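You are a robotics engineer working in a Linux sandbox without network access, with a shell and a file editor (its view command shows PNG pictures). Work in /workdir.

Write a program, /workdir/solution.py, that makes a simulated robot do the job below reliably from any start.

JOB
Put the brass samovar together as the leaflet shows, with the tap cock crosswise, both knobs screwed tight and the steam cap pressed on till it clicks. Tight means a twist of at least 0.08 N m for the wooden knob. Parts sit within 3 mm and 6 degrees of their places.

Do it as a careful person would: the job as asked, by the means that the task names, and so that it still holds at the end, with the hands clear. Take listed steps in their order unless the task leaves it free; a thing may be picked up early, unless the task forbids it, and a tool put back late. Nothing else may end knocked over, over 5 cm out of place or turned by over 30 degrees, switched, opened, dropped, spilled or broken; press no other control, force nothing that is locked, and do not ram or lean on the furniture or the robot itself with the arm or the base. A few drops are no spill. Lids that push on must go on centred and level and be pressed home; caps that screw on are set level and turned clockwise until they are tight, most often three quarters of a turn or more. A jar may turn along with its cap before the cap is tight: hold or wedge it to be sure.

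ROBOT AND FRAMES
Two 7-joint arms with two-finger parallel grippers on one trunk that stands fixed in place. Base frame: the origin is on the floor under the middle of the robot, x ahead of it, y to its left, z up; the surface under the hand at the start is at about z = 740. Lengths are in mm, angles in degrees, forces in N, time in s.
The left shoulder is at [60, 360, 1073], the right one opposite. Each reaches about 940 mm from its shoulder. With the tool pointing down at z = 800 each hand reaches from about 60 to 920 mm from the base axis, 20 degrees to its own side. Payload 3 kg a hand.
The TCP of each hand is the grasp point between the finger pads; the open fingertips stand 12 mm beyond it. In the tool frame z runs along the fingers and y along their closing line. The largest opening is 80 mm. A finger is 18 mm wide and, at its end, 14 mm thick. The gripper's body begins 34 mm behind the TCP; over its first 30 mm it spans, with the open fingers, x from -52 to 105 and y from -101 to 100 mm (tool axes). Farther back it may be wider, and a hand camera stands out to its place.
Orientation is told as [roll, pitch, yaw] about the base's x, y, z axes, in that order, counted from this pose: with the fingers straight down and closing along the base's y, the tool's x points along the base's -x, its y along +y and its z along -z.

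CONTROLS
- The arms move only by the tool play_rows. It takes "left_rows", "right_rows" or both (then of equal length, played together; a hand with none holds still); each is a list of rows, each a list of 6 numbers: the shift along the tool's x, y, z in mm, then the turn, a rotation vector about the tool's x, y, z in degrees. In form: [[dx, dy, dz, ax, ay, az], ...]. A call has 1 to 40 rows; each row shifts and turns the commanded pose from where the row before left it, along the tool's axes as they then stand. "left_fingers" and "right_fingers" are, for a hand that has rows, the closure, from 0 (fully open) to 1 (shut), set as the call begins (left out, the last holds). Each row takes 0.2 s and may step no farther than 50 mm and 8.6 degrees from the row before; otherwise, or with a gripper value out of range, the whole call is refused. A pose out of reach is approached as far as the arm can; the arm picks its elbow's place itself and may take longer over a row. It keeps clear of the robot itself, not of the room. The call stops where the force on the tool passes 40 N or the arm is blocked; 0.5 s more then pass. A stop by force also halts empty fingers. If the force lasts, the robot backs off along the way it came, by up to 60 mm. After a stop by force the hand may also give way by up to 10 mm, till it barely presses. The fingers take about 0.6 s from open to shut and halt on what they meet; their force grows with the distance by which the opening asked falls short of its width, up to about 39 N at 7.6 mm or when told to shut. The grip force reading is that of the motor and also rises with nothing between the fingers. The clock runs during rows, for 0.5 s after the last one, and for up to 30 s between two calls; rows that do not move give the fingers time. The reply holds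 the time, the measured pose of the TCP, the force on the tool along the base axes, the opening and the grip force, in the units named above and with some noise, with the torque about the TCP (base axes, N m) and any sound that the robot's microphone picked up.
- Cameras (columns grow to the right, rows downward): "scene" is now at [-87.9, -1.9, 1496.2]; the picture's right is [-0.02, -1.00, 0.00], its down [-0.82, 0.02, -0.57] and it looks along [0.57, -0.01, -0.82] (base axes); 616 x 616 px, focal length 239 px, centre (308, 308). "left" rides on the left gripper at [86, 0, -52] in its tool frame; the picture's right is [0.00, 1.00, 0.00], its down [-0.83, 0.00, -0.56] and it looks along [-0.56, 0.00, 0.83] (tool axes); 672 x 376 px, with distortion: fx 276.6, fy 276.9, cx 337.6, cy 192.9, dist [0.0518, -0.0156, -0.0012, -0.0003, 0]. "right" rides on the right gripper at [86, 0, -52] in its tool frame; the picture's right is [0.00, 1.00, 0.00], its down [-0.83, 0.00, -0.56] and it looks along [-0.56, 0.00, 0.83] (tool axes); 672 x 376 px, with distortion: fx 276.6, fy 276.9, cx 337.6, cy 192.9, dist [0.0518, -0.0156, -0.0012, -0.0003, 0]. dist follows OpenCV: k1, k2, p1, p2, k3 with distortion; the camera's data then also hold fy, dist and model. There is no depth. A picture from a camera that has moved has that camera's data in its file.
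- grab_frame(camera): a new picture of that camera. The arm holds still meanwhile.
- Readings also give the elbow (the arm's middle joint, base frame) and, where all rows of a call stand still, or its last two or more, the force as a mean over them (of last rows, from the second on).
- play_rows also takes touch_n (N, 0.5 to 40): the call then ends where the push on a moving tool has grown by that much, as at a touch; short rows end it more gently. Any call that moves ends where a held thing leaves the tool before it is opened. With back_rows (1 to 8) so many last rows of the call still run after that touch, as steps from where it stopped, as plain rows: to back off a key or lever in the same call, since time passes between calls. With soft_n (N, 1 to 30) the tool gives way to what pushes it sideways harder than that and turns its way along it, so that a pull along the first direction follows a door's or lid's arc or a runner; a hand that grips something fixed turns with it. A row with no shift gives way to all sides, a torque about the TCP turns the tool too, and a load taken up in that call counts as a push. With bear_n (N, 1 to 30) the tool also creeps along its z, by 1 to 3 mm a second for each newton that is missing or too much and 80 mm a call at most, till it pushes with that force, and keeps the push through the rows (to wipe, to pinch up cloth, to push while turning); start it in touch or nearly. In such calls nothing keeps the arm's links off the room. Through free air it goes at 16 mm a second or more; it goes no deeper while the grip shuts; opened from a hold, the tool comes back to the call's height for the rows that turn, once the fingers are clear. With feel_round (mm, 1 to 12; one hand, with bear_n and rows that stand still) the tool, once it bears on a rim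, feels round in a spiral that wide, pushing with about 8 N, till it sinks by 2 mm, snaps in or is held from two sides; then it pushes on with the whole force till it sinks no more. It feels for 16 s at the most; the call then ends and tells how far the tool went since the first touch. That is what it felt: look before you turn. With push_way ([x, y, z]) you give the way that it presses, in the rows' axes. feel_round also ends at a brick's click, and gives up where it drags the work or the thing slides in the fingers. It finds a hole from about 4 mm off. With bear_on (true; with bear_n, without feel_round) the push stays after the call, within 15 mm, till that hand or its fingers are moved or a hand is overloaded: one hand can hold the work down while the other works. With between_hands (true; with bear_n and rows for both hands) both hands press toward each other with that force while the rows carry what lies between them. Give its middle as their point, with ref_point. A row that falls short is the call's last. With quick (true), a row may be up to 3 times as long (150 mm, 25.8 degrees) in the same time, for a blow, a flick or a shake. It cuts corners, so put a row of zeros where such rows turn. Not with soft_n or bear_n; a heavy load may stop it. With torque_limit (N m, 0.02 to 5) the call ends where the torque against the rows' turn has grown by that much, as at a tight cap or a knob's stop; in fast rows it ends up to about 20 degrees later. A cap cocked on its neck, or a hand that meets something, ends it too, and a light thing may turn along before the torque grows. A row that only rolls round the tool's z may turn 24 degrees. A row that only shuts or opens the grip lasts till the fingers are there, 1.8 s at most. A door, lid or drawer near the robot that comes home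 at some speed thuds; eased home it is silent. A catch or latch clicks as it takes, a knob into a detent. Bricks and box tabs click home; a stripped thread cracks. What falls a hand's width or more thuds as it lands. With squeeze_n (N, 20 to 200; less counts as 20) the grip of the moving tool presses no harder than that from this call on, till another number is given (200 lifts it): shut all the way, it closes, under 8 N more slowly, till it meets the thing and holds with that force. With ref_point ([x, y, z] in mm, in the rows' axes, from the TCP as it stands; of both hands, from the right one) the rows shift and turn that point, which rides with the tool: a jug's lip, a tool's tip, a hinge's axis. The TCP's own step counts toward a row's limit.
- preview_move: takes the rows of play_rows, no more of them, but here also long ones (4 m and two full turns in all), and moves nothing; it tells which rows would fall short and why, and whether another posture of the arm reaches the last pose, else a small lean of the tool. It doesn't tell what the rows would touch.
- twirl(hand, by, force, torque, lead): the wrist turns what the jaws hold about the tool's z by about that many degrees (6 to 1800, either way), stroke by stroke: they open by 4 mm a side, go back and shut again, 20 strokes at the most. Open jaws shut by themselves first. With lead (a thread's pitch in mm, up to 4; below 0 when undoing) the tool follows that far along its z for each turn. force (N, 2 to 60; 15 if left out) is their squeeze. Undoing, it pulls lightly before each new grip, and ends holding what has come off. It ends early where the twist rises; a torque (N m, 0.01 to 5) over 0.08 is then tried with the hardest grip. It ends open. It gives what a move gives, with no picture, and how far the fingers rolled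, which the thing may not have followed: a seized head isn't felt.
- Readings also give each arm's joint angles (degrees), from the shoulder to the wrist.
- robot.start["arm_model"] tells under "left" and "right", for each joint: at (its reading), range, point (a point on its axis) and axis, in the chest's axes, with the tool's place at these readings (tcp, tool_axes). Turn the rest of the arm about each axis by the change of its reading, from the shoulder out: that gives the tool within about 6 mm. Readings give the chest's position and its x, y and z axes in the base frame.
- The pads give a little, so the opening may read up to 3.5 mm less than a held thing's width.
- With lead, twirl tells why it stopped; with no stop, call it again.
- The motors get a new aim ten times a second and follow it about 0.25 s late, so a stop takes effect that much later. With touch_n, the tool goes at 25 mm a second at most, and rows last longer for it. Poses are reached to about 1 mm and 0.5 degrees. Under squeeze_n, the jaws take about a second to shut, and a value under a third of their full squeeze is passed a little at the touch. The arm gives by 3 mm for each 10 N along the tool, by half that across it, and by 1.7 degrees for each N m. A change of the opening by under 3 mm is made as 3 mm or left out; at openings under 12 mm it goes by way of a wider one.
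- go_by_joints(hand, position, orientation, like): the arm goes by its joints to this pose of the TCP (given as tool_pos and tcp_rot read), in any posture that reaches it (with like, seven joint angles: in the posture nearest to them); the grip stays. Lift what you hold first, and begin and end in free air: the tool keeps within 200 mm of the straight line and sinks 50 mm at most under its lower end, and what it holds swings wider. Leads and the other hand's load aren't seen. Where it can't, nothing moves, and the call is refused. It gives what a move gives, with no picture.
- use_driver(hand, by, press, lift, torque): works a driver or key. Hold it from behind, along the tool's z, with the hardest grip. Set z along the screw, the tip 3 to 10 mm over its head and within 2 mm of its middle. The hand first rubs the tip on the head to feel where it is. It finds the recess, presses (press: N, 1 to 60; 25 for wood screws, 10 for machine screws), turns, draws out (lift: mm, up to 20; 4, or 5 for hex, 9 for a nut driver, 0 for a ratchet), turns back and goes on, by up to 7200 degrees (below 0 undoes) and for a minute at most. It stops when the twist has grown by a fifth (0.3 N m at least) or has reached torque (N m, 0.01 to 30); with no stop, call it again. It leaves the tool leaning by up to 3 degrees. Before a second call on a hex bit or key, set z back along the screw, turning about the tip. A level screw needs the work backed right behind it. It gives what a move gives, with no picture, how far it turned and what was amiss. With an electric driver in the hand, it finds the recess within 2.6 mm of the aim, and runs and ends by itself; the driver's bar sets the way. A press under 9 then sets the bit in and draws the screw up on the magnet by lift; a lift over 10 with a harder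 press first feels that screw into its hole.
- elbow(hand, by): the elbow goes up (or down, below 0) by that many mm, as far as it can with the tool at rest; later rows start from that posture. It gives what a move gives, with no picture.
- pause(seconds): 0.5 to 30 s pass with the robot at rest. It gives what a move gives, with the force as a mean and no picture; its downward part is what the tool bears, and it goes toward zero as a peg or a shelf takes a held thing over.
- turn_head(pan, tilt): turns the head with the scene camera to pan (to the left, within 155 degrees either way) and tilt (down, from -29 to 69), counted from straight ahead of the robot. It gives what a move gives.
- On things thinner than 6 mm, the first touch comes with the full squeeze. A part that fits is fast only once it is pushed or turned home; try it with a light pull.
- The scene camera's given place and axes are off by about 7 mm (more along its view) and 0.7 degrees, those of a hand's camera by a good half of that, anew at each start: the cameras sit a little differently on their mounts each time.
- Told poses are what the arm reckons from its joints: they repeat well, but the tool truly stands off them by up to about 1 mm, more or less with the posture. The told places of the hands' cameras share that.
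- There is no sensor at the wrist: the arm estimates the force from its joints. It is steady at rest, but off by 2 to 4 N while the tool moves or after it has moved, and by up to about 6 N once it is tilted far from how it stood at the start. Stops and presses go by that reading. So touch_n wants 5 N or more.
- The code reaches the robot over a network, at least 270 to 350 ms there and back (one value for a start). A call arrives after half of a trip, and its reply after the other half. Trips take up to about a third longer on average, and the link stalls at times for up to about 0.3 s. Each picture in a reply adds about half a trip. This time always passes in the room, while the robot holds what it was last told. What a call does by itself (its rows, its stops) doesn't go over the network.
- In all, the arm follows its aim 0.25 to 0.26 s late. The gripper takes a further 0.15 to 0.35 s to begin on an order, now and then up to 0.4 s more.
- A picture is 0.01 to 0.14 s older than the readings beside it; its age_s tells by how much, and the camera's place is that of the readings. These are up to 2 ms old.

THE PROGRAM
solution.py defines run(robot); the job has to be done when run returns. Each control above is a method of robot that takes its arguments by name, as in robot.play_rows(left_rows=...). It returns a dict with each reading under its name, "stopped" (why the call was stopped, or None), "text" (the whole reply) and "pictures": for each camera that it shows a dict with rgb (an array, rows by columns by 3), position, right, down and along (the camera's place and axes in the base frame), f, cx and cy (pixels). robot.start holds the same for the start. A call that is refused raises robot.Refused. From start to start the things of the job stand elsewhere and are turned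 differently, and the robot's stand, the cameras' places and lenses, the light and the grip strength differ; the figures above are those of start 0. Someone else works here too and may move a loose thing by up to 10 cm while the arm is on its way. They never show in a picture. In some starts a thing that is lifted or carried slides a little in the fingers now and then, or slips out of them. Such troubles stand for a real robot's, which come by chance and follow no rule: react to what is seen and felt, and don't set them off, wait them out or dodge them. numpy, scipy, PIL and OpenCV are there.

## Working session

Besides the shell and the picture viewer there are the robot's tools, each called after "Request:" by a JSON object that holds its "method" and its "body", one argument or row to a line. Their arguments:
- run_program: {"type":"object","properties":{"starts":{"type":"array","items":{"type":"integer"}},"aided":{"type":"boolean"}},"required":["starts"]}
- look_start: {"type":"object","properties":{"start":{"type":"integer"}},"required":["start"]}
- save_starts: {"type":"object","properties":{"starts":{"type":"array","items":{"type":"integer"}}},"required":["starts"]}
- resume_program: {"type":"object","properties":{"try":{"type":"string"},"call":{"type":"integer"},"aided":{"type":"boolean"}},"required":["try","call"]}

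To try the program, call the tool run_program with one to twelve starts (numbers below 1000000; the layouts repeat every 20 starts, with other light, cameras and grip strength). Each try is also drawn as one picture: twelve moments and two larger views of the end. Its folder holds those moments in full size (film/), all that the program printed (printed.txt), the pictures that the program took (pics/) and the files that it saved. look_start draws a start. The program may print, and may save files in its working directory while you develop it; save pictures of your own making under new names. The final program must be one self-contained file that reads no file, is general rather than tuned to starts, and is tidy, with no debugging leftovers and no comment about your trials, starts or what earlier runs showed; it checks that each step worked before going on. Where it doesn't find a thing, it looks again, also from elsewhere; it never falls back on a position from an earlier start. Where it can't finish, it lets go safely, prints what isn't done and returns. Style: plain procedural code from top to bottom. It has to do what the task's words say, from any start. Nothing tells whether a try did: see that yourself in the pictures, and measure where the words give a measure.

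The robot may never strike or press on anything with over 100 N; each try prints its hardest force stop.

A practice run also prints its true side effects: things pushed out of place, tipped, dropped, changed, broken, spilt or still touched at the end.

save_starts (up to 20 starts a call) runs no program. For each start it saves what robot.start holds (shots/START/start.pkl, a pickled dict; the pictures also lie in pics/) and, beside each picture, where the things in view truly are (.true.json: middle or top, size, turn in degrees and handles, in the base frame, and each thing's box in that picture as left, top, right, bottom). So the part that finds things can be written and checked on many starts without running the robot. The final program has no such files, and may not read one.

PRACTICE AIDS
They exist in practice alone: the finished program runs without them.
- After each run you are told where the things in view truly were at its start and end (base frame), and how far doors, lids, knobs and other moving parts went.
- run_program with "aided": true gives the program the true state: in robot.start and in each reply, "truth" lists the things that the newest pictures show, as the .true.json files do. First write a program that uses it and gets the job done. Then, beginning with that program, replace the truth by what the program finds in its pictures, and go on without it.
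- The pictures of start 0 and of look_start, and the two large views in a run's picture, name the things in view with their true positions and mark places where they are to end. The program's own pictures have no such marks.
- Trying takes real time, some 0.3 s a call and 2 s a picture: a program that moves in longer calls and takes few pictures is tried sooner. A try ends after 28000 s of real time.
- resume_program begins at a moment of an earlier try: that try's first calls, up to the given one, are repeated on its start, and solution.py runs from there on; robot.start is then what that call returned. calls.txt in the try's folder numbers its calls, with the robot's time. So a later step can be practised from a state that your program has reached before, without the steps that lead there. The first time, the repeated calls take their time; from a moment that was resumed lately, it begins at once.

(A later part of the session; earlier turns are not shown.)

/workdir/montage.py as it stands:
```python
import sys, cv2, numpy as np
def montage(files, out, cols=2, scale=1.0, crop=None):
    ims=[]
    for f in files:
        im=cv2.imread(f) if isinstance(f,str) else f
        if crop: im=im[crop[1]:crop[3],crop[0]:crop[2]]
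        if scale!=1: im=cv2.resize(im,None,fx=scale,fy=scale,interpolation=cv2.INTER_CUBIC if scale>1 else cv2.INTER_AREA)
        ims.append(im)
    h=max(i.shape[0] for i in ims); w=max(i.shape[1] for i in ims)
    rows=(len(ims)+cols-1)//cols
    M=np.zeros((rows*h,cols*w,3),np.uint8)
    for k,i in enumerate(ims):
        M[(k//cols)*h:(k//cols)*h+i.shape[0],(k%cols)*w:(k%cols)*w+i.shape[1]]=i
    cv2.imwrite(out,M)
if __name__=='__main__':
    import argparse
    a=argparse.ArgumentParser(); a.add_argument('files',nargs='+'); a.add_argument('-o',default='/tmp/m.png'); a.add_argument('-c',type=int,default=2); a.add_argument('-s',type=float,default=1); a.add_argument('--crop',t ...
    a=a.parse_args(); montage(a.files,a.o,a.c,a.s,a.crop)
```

```bash
cd /workdir && ls && wc -l src/*.py && cat build.py
```

```text
build.py
cal1.py
cal4.pkl
core.py
dev.py
e1.py
e2.py
e3.py
e4.py
e5.py
e6.py
e7.py
e8.py
lib.py
lib2.py
montage.py
pics
prof.py
runs
shots
solution.py
src
start0
t.py
t1.py
t2.py
t3.py
view1.py
view2.py
vis.py
   89 src/a_base.py
  103 src/b_parts.py
  294 src/b_vision.py
  172 src/c_motion.py
  658 total
import sys,glob
src=''.join(open(f).read() for f in sorted(glob.glob('/workdir/src/[a-e]_*.py')))
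src=src.rstrip('\n')+'\n'
open('/workdir/core.py','w').write(src)
if len(sys.argv)>1:
    tail=''.join(open(f).read() for f in sys.argv[1:] if f!='final')
    open('/workdir/solution.py','w').write(src+('\n\n'+tail if tail else ''))
```

```bash
cd /workdir && cat src/a_base.py src/b_parts.py
```

```text
"""Put the brass samovar together with two arms and their hand cameras.

Poses are 4 x 4 matrices in the base frame; lengths are in mm and angles in degrees.
"""
import cv2
import numpy as np
from scipy.ndimage import distance_transform_edt, map_coordinates
from scipy.optimize import least_squares
from scipy.spatial import ConvexHull
from scipy.spatial.transform import Rotation

HANDS = ('left', 'right')
SIDE = {'left': 1, 'right': -1}
OTHER = {'left': 'right', 'right': 'left'}
TABLE = 740.0

LINK = {}       # the robot and its newest readings
HELD = {}       # hand -> (part, the part's pose in the tool frame)
POSE = {}       # part -> its pose, for the parts that are in no hand
FITTED = []     # the parts that are in their places on the samovar
CLUTTER = {}    # what else stands about, as upright cylinders
MOUNT = {}      # hand -> the correction of its camera's told pose


class Trouble(Exception):
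    """A step did not work out."""


# ---------------------------------------------------------------- geometry

def shift(x=0.0, y=0.0, z=0.0):
    pose = np.eye(4)
    pose[:3, 3] = x, y, z
    return pose


def turn(x=0.0, y=0.0, z=0.0):
    """The pose that a rotation vector gives."""
    pose = np.eye(4)
    pose[:3, :3] = cv2.Rodrigues(np.radians([x, y, z]))[0]
    return pose


def inverse(pose):
    return np.linalg.inv(pose)


def apply(pose, points):
    return np.asarray(points, float) @ pose[:3, :3].T + pose[:3, 3]


def rotation_of(pose):
    return Rotation.from_matrix(pose[:3, :3]).as_rotvec(degrees=True)


def length(vector):
    return np.linalg.norm(vector, axis=-1)


def wrap(angle):
    return (angle + 180) % 360 - 180


def bearing(vector):
    return np.degrees(np.arctan2(vector[1], vector[0]))


def lean_of(pose):
    """How far a pose's z axis leans from the vertical."""
    return np.degrees(np.arccos(min(1.0, abs(pose[2, 2]))))


def nudge(pose, change):
    """Shift a pose and turn it about its own origin, both in base axes."""
    moved = turn(*change[3:]) @ pose
    moved[:3, 3] = pose[:3, 3] + change[:3]
    return moved


def raised(pose, height):
    return shift(z=height) @ pose


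DOWN = turn(y=180)


def tool_at(point, yaw=0.0, tilt=0.0):
    return shift(*point) @ turn(z=yaw) @ turn(y=tilt) @ DOWN


# ---------------------------------------------------------------- the parts' shapes

def block(xs, ys, zs):
    return np.array([(x, y, z) for x in xs for y in ys for z in zs], float)


def lathe(*profile, x=0.0, y=0.0):
    """Points on a turned surface, from (radius, height) pairs."""
    count = 48 if max(radius for radius, _ in profile) > 15 else 24
    angles = np.linspace(0, 2 * np.pi, count, endpoint=False)
    return np.array([(x + radius * np.cos(a), y + radius * np.sin(a), z)
                     for radius, z in profile for a in angles])


def disc(radius, z, x=0.0):
    return lathe((radius, z), (radius, z + 0.1), x=x)


def rod(start, end, radius):
    axis = np.subtract(end, start)
    ring = lathe((radius, 0))[::2, :2] @ np.linalg.svd([axis])[2][1:]
    return np.vstack([ring + start, ring + end])


def piece(colour, points, label=''):
    """A convex piece of one colour; a hole is a dark disc."""
    faces = np.unique(ConvexHull(points).equations.round(3), axis=0)
    return {'colour': colour, 'points': points, 'faces': faces, 'label': label}


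# Every part stands on its origin. On the finished samovar all x axes point the way of the tap.
SHAPES = {
    'foot': [piece('brass', lathe((66, 0.5), (66, 7.5), (38, 27))),
             piece('brass', lathe((35.5, 24), (35.5, 61.5))),
             piece('hole', disc(31, 61.5))],
    'grate': [piece('iron', lathe((29.6, 0.5), (29.6, 3.5))),
              piece('iron', lathe((6, 3), (7.5, 18), (7.5, 25.5)))],
    'boiler': [piece('brass', lathe((41, 0), (48, 8), (69.5, 42), (77.7, 72), (78.7, 92), (73, 125))),
               piece('copper', lathe((23.5, 126), (23.5, 168)), 'chimney'),
               piece('hole', disc(19.8, 168), 'chimney'),
               piece('brass', rod((68, 0, 40), (114, 0, 40), 6.7)),
               piece('brass', lathe((11, 24), (11.3, 53), x=123.2), 'socket'),
               piece('hole', disc(6.8, 53, x=123.2), 'socket'),
               piece('brass', rod((134, 0, 40), (150, 0, 38), 5)),
               piece('brass', rod((151, 0, 37), (155, 0, 15), 4.5)),
               piece('wood', rod((-22, 108, 112), (22, 108, 112), 7.3)),
               piece('wood', rod((-22, -108, 112), (22, -108, 112), 7.3))],
    'cock': [piece('brass', lathe((5.6, 0.5), (5.9, 22))),
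             piece('brass', lathe((9.3, 22.3), (9.3, 26))),
             piece('brass', np.array([(x, side * y, z) for x in (-2.8, 2.8) for side in (-1, 1)
                                      for y, z in ((5, 26), (16, 36), (19, 48), (10, 58))], float))],
    'lid': [piece('brass', lathe((65, 0.5), (73.2, 6.5), (73.2, 10.3))),
            piece('brass', lathe((28, 10), (28, 29))),
            piece('steel', lathe((2.6, 11), (2.6, 21), y=58), 'stud 1'),
            piece('steel', lathe((2.6, 11), (2.6, 21), y=-58), 'stud 2'),
            piece('brass', lathe((4.3, 11), (4.3, 21), x=-56.5), 'vent'),
            piece('hole', disc(1.8, 21, x=-56.5), 'vent')],
    'knob': [piece('wood', lathe((6.7, 0.3), (6.9, 13))),
             piece('wood', lathe((6.7, 12), (10.1, 19), (9.8, 30.7), (6.7, 34.3)))],
    'cap': [piece('copper', lathe((7.8, 0.2), (7.8, 16.3), (2.3, 19.3))),
            piece('copper', lathe((2.2, 19), (2.2, 23)))],
    'crown': [piece('brass', lathe((28.7, 0.5), (29.5, 26), (29.5, 39.6))),
              piece('hole', disc(18.8, 29))],
    'teapot': [piece('china', lathe((24, 0.5), (24, 11))),
               piece('china', lathe((25, 10), (38, 21), (40.5, 34), (37, 47), (25, 60))),
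               piece('china', lathe((24, 58), (24, 71.7))),
               piece('hole', disc(20.2, 71.7)),
               piece('china', rod((0, -36, 28), (0, -57, 37), 6)),
               piece('china', rod((0, -57, 38), (0, -63, 59), 5.6)),
               piece('china', rod((0, -62, 56), (0, -72, 66), 5.2)),
               piece('china', rod((0, 34, 51), (0, 56, 55), 4.3)),
               piece('china', rod((0, 56, 55), (0, 65, 43), 4.3)),
               piece('china', rod((0, 65, 43), (0, 52, 28), 4.3))],
    'teapot lid': [piece('china', lathe((19.7, 0), (19.7, 6))),
                   piece('red', lathe((24.2, 6), (24.2, 8.5), (6, 15))),
                   piece('china', lathe((5, 15), (7.7, 20), (7.7, 28), (5, 30)))],
    'block': [piece('wood', block((-22, 22), (-22, 22), (0, 30)))],
}

# How a part rests on the table, and for finding it: colour, height and radius of its bulk, yaws.
LYING = {'knob': shift(z=10.5) @ turn(y=92) @ shift(z=-19),
         'cap': shift(z=8) @ turn(y=90) @ shift(z=-10)}
BULK = {'boiler': ('brass', 80, 70, range(0, 360, 8)),
        'lid': ('brass', 10, 68, [0]),
        'foot': ('brass', 12, 58, [0]),
        'teapot': ('china', 42, 34, range(0, 360, 10)),
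        'block': ('wood', 25, 20, range(0, 90, 15)),
        'crown': ('brass', 25, 28, [0]),
        'grate': ('iron', 3, 28, [0]),
        'teapot lid': ('red', 9, 22, [0]),
        'cock': ('brass', 40, 9, range(0, 180, 15)),
        'knob': ('wood', 10, 9, range(0, 360, 20)),
        'cap': ('copper', 8, 7, range(0, 360, 20))}


def kind(part):
    return part.rstrip(' 12')


def resting(part, x, y, yaw):
    return shift(x, y, TABLE) @ turn(z=yaw) @ LYING.get(kind(part), np.eye(4))
```

```bash
cd /workdir && cat src/b_vision.py
```

```text
# ---------------------------------------------------------------- pictures

def ramp(values, low, high):
    return np.clip((values - low) / (high - low), 0, 1)


def finger_pieces(width):
    inner = width / 2
    pad = block((-11, 11), (inner - 0.5, inner + 15), (-10, 13))
    stalk = np.vstack([block((-11, 11), (inner + 4, inner + 16), [-7]),
                       block((-15, 15), (inner + 14, inner + 32), [-36])])
    return [piece('finger', points * (1, side, 1)) for points in (pad, stalk) for side in (1, -1)]


def make_view(hand, picture, tool, width):
    """A picture with its colour features: signed ones for edges, memberships for areas."""
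    smooth = cv2.GaussianBlur(picture['rgb'].astype(np.float32), (0, 0), 0.8) + 6
    red, green, blue = smooth.transpose(2, 0, 1)
    yellow, ruddy = (red - blue) / (red + blue), (red - green) / (red + green)
    bluish = (yellow < -0.09) & (ruddy < -0.04) & (green < blue)
    level = np.median(green[bluish]) if bluish.mean() > 0.02 else np.median(green)
    tint = np.median(yellow[bluish]) if bluish.mean() > 0.02 else -0.2
    light, warmth = green / level, yellow - tint
    grey = ramp(warmth, 0.08, 0.14) * ramp(yellow, 0.2, 0.14) * ramp(ruddy, -0.08, -0.05)
    wood = ramp(yellow, 0.02, 0.12) * ramp(ruddy / np.maximum(yellow, 0.05), 0.3, 0.42)
    red_part = ramp(ruddy, 0.1, 0.2) * ramp(ruddy / np.maximum(yellow, 0.05), 0.7, 0.9)
    brass = ramp(yellow, 0.1, 0.22) * ramp(ruddy / np.maximum(yellow, 0.05), 0.5, 0.38)
    darkness = -0.5 * np.sqrt(light * (1 + ruddy))
    axes = np.linalg.svd(np.array([picture['right'], picture['down'], picture['along']], float).T)
    camera = shift(*picture['position'])
    camera[:3, :3] = axes[0] @ axes[2]
    return {'hand': hand, 'picture': picture, 'camera': camera, 'tool': tool,
            'fingers': [(part, tool) for part in finger_pieces(width)],
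            'edges': {'brass': yellow, 'steel': -yellow, 'iron': darkness + warmth / 2, 'hole': darkness,
                      'wood': 1.5 * ruddy, 'copper': 1.5 * ruddy, 'red': ruddy,
                      'china': 0.25 * np.minimum(red, blue) / level},
            'areas': {'brass': brass, 'wood': wood * (1 - red_part), 'copper': wood, 'red': red_part,
                      'iron': ramp(warmth, 0.06, 0.14) * ramp(yellow, 0.2, 0.12) * ramp(light, 0.95, 0.75),
                      'china': np.maximum(grey * ramp(light, 0.5, 0.8), red_part / 2),
                      'table': ramp(warmth, 0.15, 0.08) * ramp(green / blue, 1.02, 0.96)}}


def camera_of(view):
    return view['camera'] @ MOUNT.get(view['hand'], np.eye(4))


def project(view, points, camera=None):
    """Pixel places of points; those that are out of the lens's field land far outside."""
    picture = view['picture']
    local = apply(inverse(camera_of(view) if camera is None else camera), points)
    depth = np.maximum(local[..., 2], 1.0)
    x, y = local[..., 0] / depth, local[..., 1] / depth
    k1, k2, p1, p2, k3 = picture['dist']
    square = np.minimum(x * x + y * y, 2.6)
    gain = 1 + square * (k1 + square * (k2 + square * k3))
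    cross = np.clip(2 * x * y, -3, 3)
    u = x * gain + p1 * cross + p2 * (square + 2 * np.minimum(x * x, 3))
    v = y * gain + p2 * cross + p1 * (square + 2 * np.minimum(y * y, 3))
    pixels = np.stack([picture['f'] * u + picture['cx'], picture['fy'] * v + picture['cy']], -1)
    return np.clip(pixels, -4000, 4000)


def sample(image, pixels):
    """Values of an image at pixel places, 0 outside it."""
    return map_coordinates(image, [pixels[..., 1], pixels[..., 0]], order=1)


def pieces_of(poses):
    return [(shape, pose) for part, pose in poses.items() for shape in SHAPES[kind(part)]]


def cover(view, pieces, margin=0):
    """The pixels that the pieces cover."""
    mask = np.zeros(view['picture']['rgb'].shape[:2], np.uint8)
    for shape, pose in pieces:
        pixels = project(view, apply(pose, shape['points'])).round().astype(np.int32)
        if np.abs(pixels).max() < 4000:
            cv2.fillConvexPoly(mask, cv2.convexHull(pixels), 1)
    return cv2.dilate(mask, np.ones((2 * margin + 1,) * 2, np.uint8)).astype(np.float32)


def hidden(points, eye, shape, pose):
    """Which points a convex piece hides from the eye."""
    local = apply(inverse(pose), np.vstack([points, eye]))
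    heights = local @ shape['faces'][:, :3].T + shape['faces'][:, 3] + 0.8
    start, end = heights[:-1], heights[-1]
    crossing = start / (start - end + 1e-9)
    enter = np.where(start > 0, np.where(end < 0, crossing, 2), 0).max(1)
    return enter < np.where((start <= 0) & (end > 0), crossing, 1).min(1)


def contour(view, shape, pose, spacing):
    """Points along a piece's outline in the part's frame, their pixels and outward normals."""
    pixels = project(view, apply(pose, shape['points']))
    ring = cv2.convexHull(pixels.astype(np.float32), returnPoints=False)[:, 0]
    ring = np.append(ring, ring[0])
    sides = np.diff(pixels[ring], axis=0)
    way = np.append(0, np.cumsum(length(sides)))
    stops = np.linspace(0, way[-1], int(np.clip(way[-1] / spacing, 12, 90)), endpoint=False)
    points = np.stack([np.interp(stops, way, column) for column in shape['points'][ring].T], -1)
    sides = sides[np.clip(np.searchsorted(way, stops, 'right') - 1, 0, len(sides) - 1)]
    normals = np.c_[sides[:, 1], -sides[:, 0]] / np.maximum(length(sides), 1e-6)[:, None]
    return points, project(view, apply(pose, points)), normals


def in_picture(view, pixels, margin):
    height, width = view['picture']['rgb'].shape[:2]
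    return ((pixels > margin) & (pixels < (width - 1 - margin, height - 1 - margin))).all(-1)


# ---------------------------------------------------------------- fitting shapes to edges

def outline(view, part, poses, labels=None):
    """The stretches of a part's outline that can be seen, piece by piece."""
    eye = camera_of(view)[:3, 3]
    near = {name: pose for name, pose in poses.items() if length(pose[:2, 3] - poses[part][:2, 3]) < 300}
    others = pieces_of(near) + view['fingers']
    spots = [project(view, apply(pose, shape['points'])) for shape, pose in others]
    fingers = cover(view, view['fingers'], 2)
    stretches = []
    for shape in SHAPES[kind(part)]:
        if labels and shape['label'] not in labels:
            continue
        points, pixels, normals = contour(view, shape, poses[part], 2.5)
        seen = in_picture(view, pixels, 5)
        if not seen.any():
            continue
        world = apply(poses[part], points)
        low, high = pixels.min(0) - 3, pixels.max(0) + 3
        alike = []
        for (other, pose), spot in zip(others, spots):
            if (other is shape and pose is poses[part]) or (spot.min(0) > high).any() or (spot.max(0) < low).any():
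                continue
            if other['colour'] == shape['colour']:
                alike.append((other, pose))
            if not (shape['colour'] == 'hole' and pose is poses[part]):
                seen &= ~hidden(world, eye, other, pose)
        behind = np.maximum(cover(view, alike), fingers if part in dict(HELD.values()) else 0)
        seen &= sample(behind, pixels + 2.5 * normals) < 0.3
        if seen.any():
            stretches.append((shape['colour'], points[seen], pixels[seen], normals[seen]))
    return stretches


def find_edges(view, stretches, reach):
    """The steepest fall of each piece's colour across its outline: points, edge pixels, normals."""
    steps = np.arange(-reach - 1.5, reach + 1.51, 0.5)
    found = [np.zeros((0, 7))]
    for colour, points, pixels, normals in stretches:
        profile = sample(view['edges'][colour], pixels[:, None] + steps[:, None] * normals[:, None])
        fall, places = profile[:, :-4] - profile[:, 4:], steps[2:-2]
        best = (fall * (1 - 0.3 * (places / reach) ** 2))[:, 1:-1].argmax(1) + 1
        before, peak, after = (fall[np.arange(len(best)), best + k] for k in (-1, 0, 1))
        offsets = places[best] + 0.25 * (before - after) / np.minimum(before - 2 * peak + after, -1e-6)
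        good = (peak > 0.045) & (np.abs(offsets - places[best]) < 0.5) & in_picture(view, pixels, reach + 2)
        found.append(np.c_[points, pixels + offsets[:, None] * normals, normals][good])
    found = np.vstack(found)
    return found[:, :3], found[:, 3:5], found[:, 5:]


def refine(poses, freedom, views, reaches=(6, 4, 2.5, 2), labels=None, tune=()):
    """Fit poses to the edges in the views, and with tune also those hands' camera mounts.

    freedom gives each fitted part's likely error along and about the base axes (0: fixed).
    Returns the poses and, for each fitted part, the share of its outline that lies on edges.
    """
    poses, first = dict(poses), dict(poses)
    spread = np.array(list(freedom.values()) + [(3, 3, 8, 0.5, 0.5, 0.5)] * len(tune), float)
    slots = {name: index for index, name in enumerate([*freedom, *tune])}
    mounts = {hand: MOUNT.get(hand, np.eye(4)) for hand in HANDS}

    def unpack(values):
        changes = np.zeros(spread.shape)
        changes[spread > 0] = values[1:] * spread[spread > 0]
        return ({part: nudge(first[part], changes[slots[part]]) for part in freedom},
                {hand: mounts[hand] @ nudge(np.eye(4), changes[slots[hand]]) for hand in tune})

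    def misfits(values):
        trial, tuned = unpack(values)
        return [((project(view, apply(trial[part], points),
                          view['camera'] @ tuned.get(view['hand'], mounts[view['hand']])) - pixels)
                 * normals).sum(1) + 0.15 * values[0] for part, view, points, pixels, normals in marks]

    values = np.zeros(1 + np.count_nonzero(spread))
    for reach in reaches:
        marks, counts = [], dict.fromkeys(freedom, 0)
        for part in freedom:
            for view in views:
                stretches = outline(view, part, poses, labels)
                counts[part] += sum(len(stretch[1]) for stretch in stretches)
                marks.append((part, view, *find_edges(view, stretches, reach)))
        scale = max(0.4, reach / 5)
        for _ in range(3):
            errors = np.concatenate(misfits(values))
            slopes = np.array([np.concatenate(misfits(values + step)) - errors
                               for step in np.eye(len(values)) * 0.01]).T / 0.01
            weights = 0.5 / (scale ** 2 + errors ** 2)
            values = values - np.linalg.solve(slopes.T * weights @ slopes + np.eye(len(values)),
                                              slopes.T * weights @ errors + values)
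        trial, tuned = unpack(values)
        poses.update(trial)
        MOUNT.update(tuned)
    shares = dict.fromkeys(freedom, 0.0)
    for mark, errors in zip(marks, misfits(values)):
        shares[mark[0]] += np.count_nonzero(np.abs(errors) < 1.2) / (counts[mark[0]] + 8)
    return poses, shares


# ---------------------------------------------------------------- finding parts by colour

def free_pixels(view, poses):
    return 1 - cover(view, pieces_of(poses) + view['fingers'], 3)


def match(part, trials, shifts, views, frees, depth):
    """The best of the trial poses and shifts, by the part's colour inside its outline and none outside."""
    best = (0.0, trials[0])
    shapes = [shape for shape in SHAPES[kind(part)] if shape['colour'] not in ('hole', 'steel')]
    for pose in trials:
        total, weight = np.zeros(len(shifts)), np.full(len(shifts), 6.0)
        for view, free in zip(views, frees):
            own = cover(view, [(shape, pose) for shape in shapes])
            for shape in shapes:
                points, pixels, normals = contour(view, shape, pose, 2 * depth)
                keep = sample(own, pixels + 2 * normals) < 0.5
                inward = min(depth, np.ptp(pixels, axis=0).min() / 3)
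                pixels = project(view, apply(pose, points[keep])[None] + shifts[:, None])
                inside, outside = pixels - inward * normals[keep], pixels + depth * normals[keep]
                valid = sample(free, inside) * sample(free, outside)
                fits = sample(view['areas'][shape['colour']], inside) * sample(view['areas']['table'], outside)
                total += (valid * fits).sum(1)
                weight += valid.sum(1)
        index = (total / weight).argmax()
        if total[index] / weight[index] > best[0]:
            best = (total[index] / weight[index], shift(*shifts[index]) @ pose)
    return best


def grid(radius, count):
    return block(np.linspace(-radius, radius, count), np.linspace(-radius, radius, count), [0])


GROUND = np.stack(np.meshgrid(np.arange(240, 1140, 4.0), np.arange(-760, 800, 4.0), [0.0],
                              indexing='ij'), -1)[:, :, 0]


def ground_map(views, frees, colour, height):
    """For each spot of the table, how much the views show a colour at that height, and how many see it."""
    total, weight = 0, 0
    for view, free in zip(views, frees):
        pixels = project(view, GROUND + (0, 0, TABLE + height))
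        valid = sample(free, pixels)
        total, weight = total + valid * sample(view['areas'][colour], pixels), weight + valid
    return total / (weight + 0.2), weight


def table_top(views):
    """The spots of the ground grid that lie on the table."""
    share, weight = ground_map(views, [free_pixels(view, {}) for view in views], 'table', 0)
    plain = cv2.morphologyEx((share * weight > 0.6).astype(np.uint8), cv2.MORPH_OPEN, np.ones((7, 7), np.uint8))
    _, labels, stats, _ = cv2.connectedComponentsWithStats(plain)
    if len(stats) < 2:
        raise Trouble('the table is not to be seen')
    spots = np.argwhere(labels == 1 + stats[1:, cv2.CC_STAT_AREA].argmax())[:, ::-1]
    return cv2.fillConvexPoly(np.zeros_like(plain), cv2.convexHull(spots.astype(np.int32)), 1) > 0


def search(part, views, known, region):
    """Look for a part within a region of the table, apart from the known ones: its score and pose."""
    colour, height, radius, yaws = BULK[kind(part)]
    frees = [free_pixels(view, known) for view in views]
    share = ground_map(views, frees, colour, height)[0]
    heat = (cv2.GaussianBlur(share, (0, 0), radius / 7) - cv2.GaussianBlur(share, (0, 0), radius / 3 + 2)) * region
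    best = (0.0, None)
    for _ in range(6):
        x, y, _ = GROUND[np.unravel_index(heat.argmax(), heat.shape)]
        if heat.max() < 0.08:
            break
        heat[length(GROUND - (x, y, 0)) < 1.3 * radius + 10] = 0
        centre = np.array([x, y, TABLE + height])
        order = sorted((length(camera_of(view)[:3, 3] - centre), index) for index, view in enumerate(views)
                       if in_picture(view, project(view, centre), 10))
        chosen = [index for _, index in order[:3]]
        some = [views[index] for index in chosen], [frees[index] for index in chosen]
        span = 7 + radius / 3
        rough = [resting(part, x, y, yaw) for yaw in yaws[::1 if radius < 15 else 4]]
        score, pose = match(part, rough, grid(span, 9), *some, 2 + span / 6)
        if score > best[0] / 2 and score > 0.15:
            x, y = (pose @ inverse(resting(part, 0, 0, 0)))[:2, 3]
            fine = [resting(part, x, y, yaw) for yaw in yaws]
            best = max(best, match(part, fine, grid(span / 4, 5), *some, 2.2), key=lambda found: found[0])
    return best
```

```bash
cd /workdir && cat src/c_motion.py e8.py dev.py t1.py
```

```text
# ---------------------------------------------------------------- the arms' shape and reach

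HAND_BODY = np.vstack([
    block((-14, 14), np.linspace(-101, 101, 15), [-34]),
    block((-30, 30), np.linspace(-101, 101, 11), [-95]),
    block((-52, -32), (-17, 0, 17), (-38, -80)),
    block([91], (-23, 0, 23), [-46]), block([73], (-23, 0, 23), [-59]),
    block([112], (-23, 0, 23), [-75]), block([50], (-15, 15), [-78])])
STILL = [0.0] * 6


def shoulder(hand):
    return np.array([60.0, 360.0 * SIDE[hand], 1073.0])


def posture(hand, tool):
    """Wrist, elbow, the wrist's bend and its roll for a tool pose, with the elbow up."""
    axis = tool[:3, 2]
    knuckle = tool[:3, 3] - 207 * axis
    forearm = (knuckle - shoulder(hand)) * (1, 1, 0)
    for _ in range(3):
        offset = forearm - axis * (forearm @ axis)
        offset /= length(offset)
        wrist = knuckle - 88 * offset
        span = wrist - shoulder(hand)
        flat = np.array([span[0], span[1], 0]) / length(span[:2])
        slope = np.arctan2(span[2], length(span[:2]))
        cosine = (392.7 ** 2 + span @ span - 326.6 ** 2) / (2 * 392.7 * length(span))
        slope -= np.arccos(np.clip(cosine, -1, 1))
        elbow = wrist - 392.7 * (flat * np.cos(slope) + (0, 0, np.sin(slope)))
        forearm = flat * np.cos(slope - 0.21) + (0, 0, np.sin(slope - 0.21))
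    bend = np.degrees(np.arccos(np.clip(forearm @ axis, -1, 1)))
    roll = SIDE[hand] * np.degrees(np.arctan2(-offset @ tool[:3, 1], -offset @ tool[:3, 0]))
    return wrist, elbow, bend, wrap(roll + 45) - 45


def stretch(hand, tool):
    return length(posture(hand, tool)[0] - shoulder(hand))


def in_reach(hand, tool):
    wrist, _, bend, roll = posture(hand, tool)
    return 235 < length(wrist - shoulder(hand)) < 706 and 12 < bend < 165 and -188 < roll < 98


def finger_points(width):
    near = block((-9, 0, 9), (width / 2, width / 2 + 14), (12, -9))
    near = np.vstack([near, block((-10, 10), [width / 2 + 26], [-26])])
    return np.vstack([near, near * (1, -1, 1)])


def arm_balls(hand, tool, width):
    """Balls (x, y, z, radius) that cover fingers, hand, wrist and forearm, with a margin."""
    wrist, elbow, _, _ = posture(hand, tool)
    groups = [(apply(tool, finger_points(width)), 1), (apply(tool, HAND_BODY), 4),
              (apply(tool, block([0], [0], (-125, -165, -207))), 58),
              (wrist + np.linspace(0, 1, 9)[:, None] * (elbow - wrist), 72)]
    return np.vstack([np.c_[points, np.full(len(points), radius)] for points, radius in groups])


def gap(balls, cylinders):
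    """The least distance between balls and upright cylinders (x, y, radius, top)."""
    cylinders = cylinders[cylinders[:, 3] > (balls[:, 2] - balls[:, 3]).min() - 60]
    if not len(cylinders):
        return 60.0
    aside = np.hypot(balls[:, :1] - cylinders[:, 0], balls[:, 1:2] - cylinders[:, 1]) - cylinders[:, 2]
    above = balls[:, 2:3] - cylinders[:, 3]
    apart = np.where((aside > 0) & (above > 0), np.hypot(aside, above), np.maximum(aside, above))
    return min(60.0, (apart - balls[:, 3:]).min())


# ---------------------------------------------------------------- moving

def call(control, **arguments):
    reply = getattr(LINK['robot'], control)(**arguments)
    if 'left_tool_pos' in reply:
        LINK['readings'] = reply
    return reply


def reading(hand, name):
    return LINK['readings'][hand + '_' + name]


def tool_of(hand):
    pose = shift(*reading(hand, 'tool_pos'))
    pose[:3, :3] = Rotation.from_euler('xyz', reading(hand, 'tcp_rot'), degrees=True).as_matrix()
    return pose @ DOWN


def play(hand, rows, width=None, **options):
    """Play rows, however many; gives the last reply."""
    if width is not None:
        options[hand + '_fingers'] = float(np.clip(1 - width / 80, 0, 1))
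    for first in range(0, len(rows), 40):
        reply = call('play_rows', **{hand + '_rows': rows[first:first + 40]}, **options)
        if reply['stopped']:
            break
    return reply


def rows_along(poses, step):
    """Rows that lead through the poses, with none longer than the step."""
    rows = []
    for here, there in zip(poses, poses[1:]):
        way, spin = there[:3, 3] - here[:3, 3], rotation_of(inverse(here) @ there)
        count = int(max(length(way) / step, length(spin) / 8.3)) + 1
        for _ in range(count):
            rows.append([float(v) for v in (*(way @ here[:3, :3] / count), *(spin / count))])
            here = here @ turn(*spin / count)
    return rows


def miss(hand, goal):
    """How far the tool is from a goal, a degree counting as 2 mm."""
    error = inverse(tool_of(hand)) @ goal
    return max(length(error[:3, 3]), 2 * length(rotation_of(error)))


def slide(hand, goal, step=30.0, **options):
    """Go straight to a pose; gives why the move was stopped, or None."""
    return play(hand, rows_along([tool_of(hand), goal], step) + [STILL] * 2, **options)['stopped']


def settle(hand, goal):
    """Take out what is left of the way to a pose in free air."""
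    for _ in range(3):
        if miss(hand, goal) < 0.35:
            break
        if slide(hand, goal, 10):
            raise Trouble(f'the {hand} hand was stopped near its goal')
    if miss(hand, goal) > 2.5:
        raise Trouble(f'the {hand} hand does not get to its goal')


def polar(hand, tool, roll):
    """A tool pose as bearing and distance from the shoulder, height, lean and unwound yaw."""
    away = tool[:3, 3] - shoulder(hand)
    hinge = np.cross((0, 0, -1), tool[:3, 2])
    lean = hinge * np.degrees(np.arccos(np.clip(-tool[2, 2], -1, 1))) / max(length(hinge), 1e-9)
    yaw = bearing(-(turn(*-lean) @ tool)[:3, 0])
    wound = bearing(away) + SIDE[hand] * roll
    return np.array([bearing(away), length(away[:2]), tool[2, 3], *lean[:2], wound + wrap(yaw - wound)])


def from_polar(hand, values):
    """The tool pose for polar values, drawn in or out to where the arm reaches."""
    angle, distance, height, lean_x, lean_y, yaw = values
    outward = np.array([np.cos(np.radians(angle)), np.sin(np.radians(angle)), 0])
    tool = turn(lean_x, lean_y) @ turn(z=yaw) @ DOWN
    tool[:3, 3] = shoulder(hand) * (1, 1, 0) + distance * outward + (0, 0, height)
    for _ in range(2):
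        reach = stretch(hand, tool)
        tool[:3, 3] += outward * (np.clip(reach, 230, 708) - reach)
    return tool


def route(hand, goal, height, step):
    """Poses that rise to a height, swing round the shoulder and come down on the goal."""
    start = polar(hand, tool_of(hand), reading(hand, 'joint angles')[6])
    end = polar(hand, goal, posture(hand, goal)[3])
    corners = [start, start.copy(), end.copy(), end]
    corners[1][2] = corners[2][2] = height
    poses = [tool_of(hand)]
    for here, there in zip(corners, corners[1:]):
        change = there - here
        way = length([np.radians(change[0]) * max(here[1], there[1]), change[1], change[2]])
        count = int(np.ceil(max((way - 1) / (0.95 * step), length(change[3:]) / 8, 0)))
        poses += [from_polar(hand, here + change * k / count) for k in range(1, count + 1)]
    return poses[:max(1, len(poses) - 1)] + [goal]


import pickle
def travel(hand, goal):
    h=max(tool_of(hand)[2,3],goal[2,3])
    r=play(hand, rows_along(route(hand,goal,h,45),48)+[STILL]*2, 80)
    if r['stopped'] or miss(hand,goal)>3: print('MISS',hand,goal[:3,3].round(),r['stopped'],miss(hand,goal))
def run(robot):
    LINK['robot']=robot; LINK['readings']=robot.start
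    shots=[]
    def snap(h,tag):
        r=call('grab_frame',camera=h); T=tool_of(h); w,e,b,ro=posture(h,T)
        shots.append(dict(h=h,pic=r['pictures'][h],tool=T,tag=tag,truth=r.get('truth'),q=reading(h,'joint angles')))
        print(h,tag,T[:3,3],'pred',round(b),round(ro),e.round(),'is',reading(h,'joint angles'),reading(h,'elbow'))
        for t in r.get('truth') or []: TR[t['name']]=t
    TR={}
    park={h:tool_at((430,520*SIDE[h],1080)) for h in HANDS}
    travel('right',park['right'])
    for h in HANDS:
        for x,y in ((430,130),(640,130),(640,420),(430,420)):
            travel(h,tool_at((x,y*SIDE[h],1075),0,10)); snap(h,'survey')
        travel(h,park[h])
    B=np.array(TR['samovar boiler']['centre'][:2])
    for h in HANDS:
        c=[(length(np.array(t['centre'][:2])-shoulder(h)[:2]-(480,0)),n) for n,t in TR.items() if n in('samovar foot','samovar lid','small teapot lid','samovar crown','fire grate') and length(B-t['centre'][:2])>170]
        n=min(c)[1]; p=np.array(TR[n]['centre'][:2]+[900.]); az=bearing(p-shoulder(h))
        travel(h,tool_at((p[0],p[1],1000),az+SIDE[h]*90))
        for roll in (90,0,-90,-180):
            travel(h,tool_at(p,az+SIDE[h]*roll)); snap(h,n)
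        travel(h,park[h])
    pickle.dump(shots,open('shots.pkl','wb'))
    print(LINK['readings']['clock'])
import pickle,time,sys,glob
from core import *
from montage import montage
np.set_printoptions(precision=2,suppress=True,linewidth=200)
NAMES={'samovar foot':'foot','fire grate':'grate','samovar boiler':'boiler','tap cock':'cock','samovar lid':'lid','samovar crown':'crown','small teapot':'teapot','small teapot lid':'teapot lid','wooden knob':'knob','steam cap':'cap'}
def true_pose(t):
    k=NAMES[t['name']]; c=np.array(t['centre']); yaw=t['yaw']; z=t['foot_top_z'][0]
    if k in LYING and t['tilt']>45:
        return shift(*c)@turn(z=yaw)@turn(y=t['tilt'])@shift(z=-t['size'][2]/2)
    off,d={'boiler':(-40.3,-90),'lid':(0,-90),'cock':(0,90),'teapot':(0,270)}.get(k,(0,0))
    T=shift(c[0],c[1],c[2]-t['size'][2]/2)@turn(z=yaw+d)@shift(x=off)
    return T@shift(y=3.7) if k=='teapot' else T
def truths(lists):
    out={}
    for l in lists:
        for t in l or []:
            if t['name'] in NAMES:
                k=NAMES[t['name']]; T=true_pose(t)
                if k=='knob':
                    k='knob 1' if 'knob 1' not in out or length(out['knob 1'][:3,3]-T[:3,3])<8 else 'knob 2'
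                out[k]=T
    return out
def old_tool(s): return s['tool'] if 'tool' in s else np.vstack([np.c_[s['pose'][1],s['pose'][0]],[0,0,0,1]])
def load(f):
    sh=pickle.load(open(f,'rb')); vs=[]
    for s in sh:
        w=s.get('width', s['r'][s['h']+'_opening'] if 'r' in s else 80)
        v=make_view(s['h'],s['pic'],old_tool(s),w); v['tag']=s['tag']; v['truth']=s.get('truth'); vs.append(v)
    return vs
def draw(view,poses,parts=None,scale=2,crop=None,reach=3,labels=None,txt='',fingers=False):
    im=cv2.resize(np.ascontiguousarray(view['picture']['rgb'][:,:,::-1]),None,fx=scale,fy=scale,interpolation=cv2.INTER_CUBIC)
    allp=[]
    for p in parts or poses:
        st=outline(view,p,poses,labels)
        for c,P,uv,n in st:
            allp.append(uv)
            for q in (uv+.5)*scale-.5: cv2.circle(im,tuple(int(round(v)) for v in q),1 if scale>1.5 else 0,(0,255,0),-1)
        if reach:
            P,uv,n=find_edges(view,st,reach)
            for q in (uv+.5)*scale-.5: cv2.circle(im,tuple(int(round(v)) for v in q),1 if scale>3 else 0,(255,0,255),-1)
    if fingers:
        m=cv2.resize(cover(view,view['fingers']),None,fx=scale,fy=scale); cs,_=cv2.findContours((m>.5).astype(np.uint8),0,1); cv2.drawContours(im,cs,-1,(0,255,255),1)
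    if crop:
        c=(np.vstack(allp).min(0)+np.vstack(allp).max(0))/2*scale if allp else np.array([336,188.])*scale
        im=cv2.getRectSubPix(im,(crop,crop),tuple(np.round(c)+.5))
    im=cv2.rotate(im,cv2.ROTATE_180); cv2.putText(im,txt,(3,14),0,0.45,(0,255,255),1)
    return im
def yaw_of(k,T): return bearing(T[:3,2]) if k in LYING and lean_of(T)>45 else bearing(T[:3,0])
def diff(k,T,G):
    m=[0,0,{'knob':17,'cap':11}.get(k,0)]
    d=apply(T,m)-apply(G,m); y=wrap(yaw_of(k,T)-yaw_of(k,G))
    if k=='cock': y=wrap(2*y)/2
    if k in('foot','grate','crown','teapot lid'): y=0
    return np.r_[d,y]
from dev import *
FLAT=(10,10,0,0,0,0); TURN=(10,10,0,0,0,10)
for s in range(int(sys.argv[1]),int(sys.argv[2])):
    vs=load(f'runs/012_start{s}/shots.pkl'); G=truths(v['truth'] for v in vs); sv=vs[:8]; MOUNT.clear()
    t=time.time(); reg=table_top(sv); known={}; out=''
    for p in ['boiler','lid','foot']: known[p]=search(p,sv,known,reg)[1]
    known,sh=refine(known,{'lid':FLAT,'foot':FLAT},sv,(12,8,5,3),tune=HANDS)
    rough=known; known={}
    for p in ['boiler','lid','foot','teapot','block','crown','grate','teapot lid','cock','knob 1','knob 2','cap']:
        sc,T=search(p,sv,known,reg)
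        if T is None: out+=f' {p}:NONE'; continue
        known[p]=T; k=kind(p)
        ds=[diff(k,T,g) for n,g in G.items() if kind(n)==k]
        d=min(ds,key=lambda d:length(d[:2])) if ds else np.zeros(4)
        out+=f' {p[:2]+p[-1]}:{sc:.2f}/{length(d[:2]):.0f}/{d[3]:.0f}'
    print(s,f'{time.time()-t:.0f}s',out)
    R=['lid','foot','crown','teapot lid','grate']
    known,sh=refine(known,{p:FLAT for p in R},vs,(8,5,3,2),tune=HANDS)
    print('     ',f'{time.time()-t:.0f}s',*[np.r_[MOUNT[h][:3,3],rotation_of(MOUNT[h])] for h in HANDS],*[f'{p[:2]} {sh[p]:.2f} {diff(p,known[p],G[p])[:2].round(1)}' for p in R])
    pickle.dump((dict(MOUNT),known),open(f'runs/012_start{s}/cal.pkl','wb'))
```

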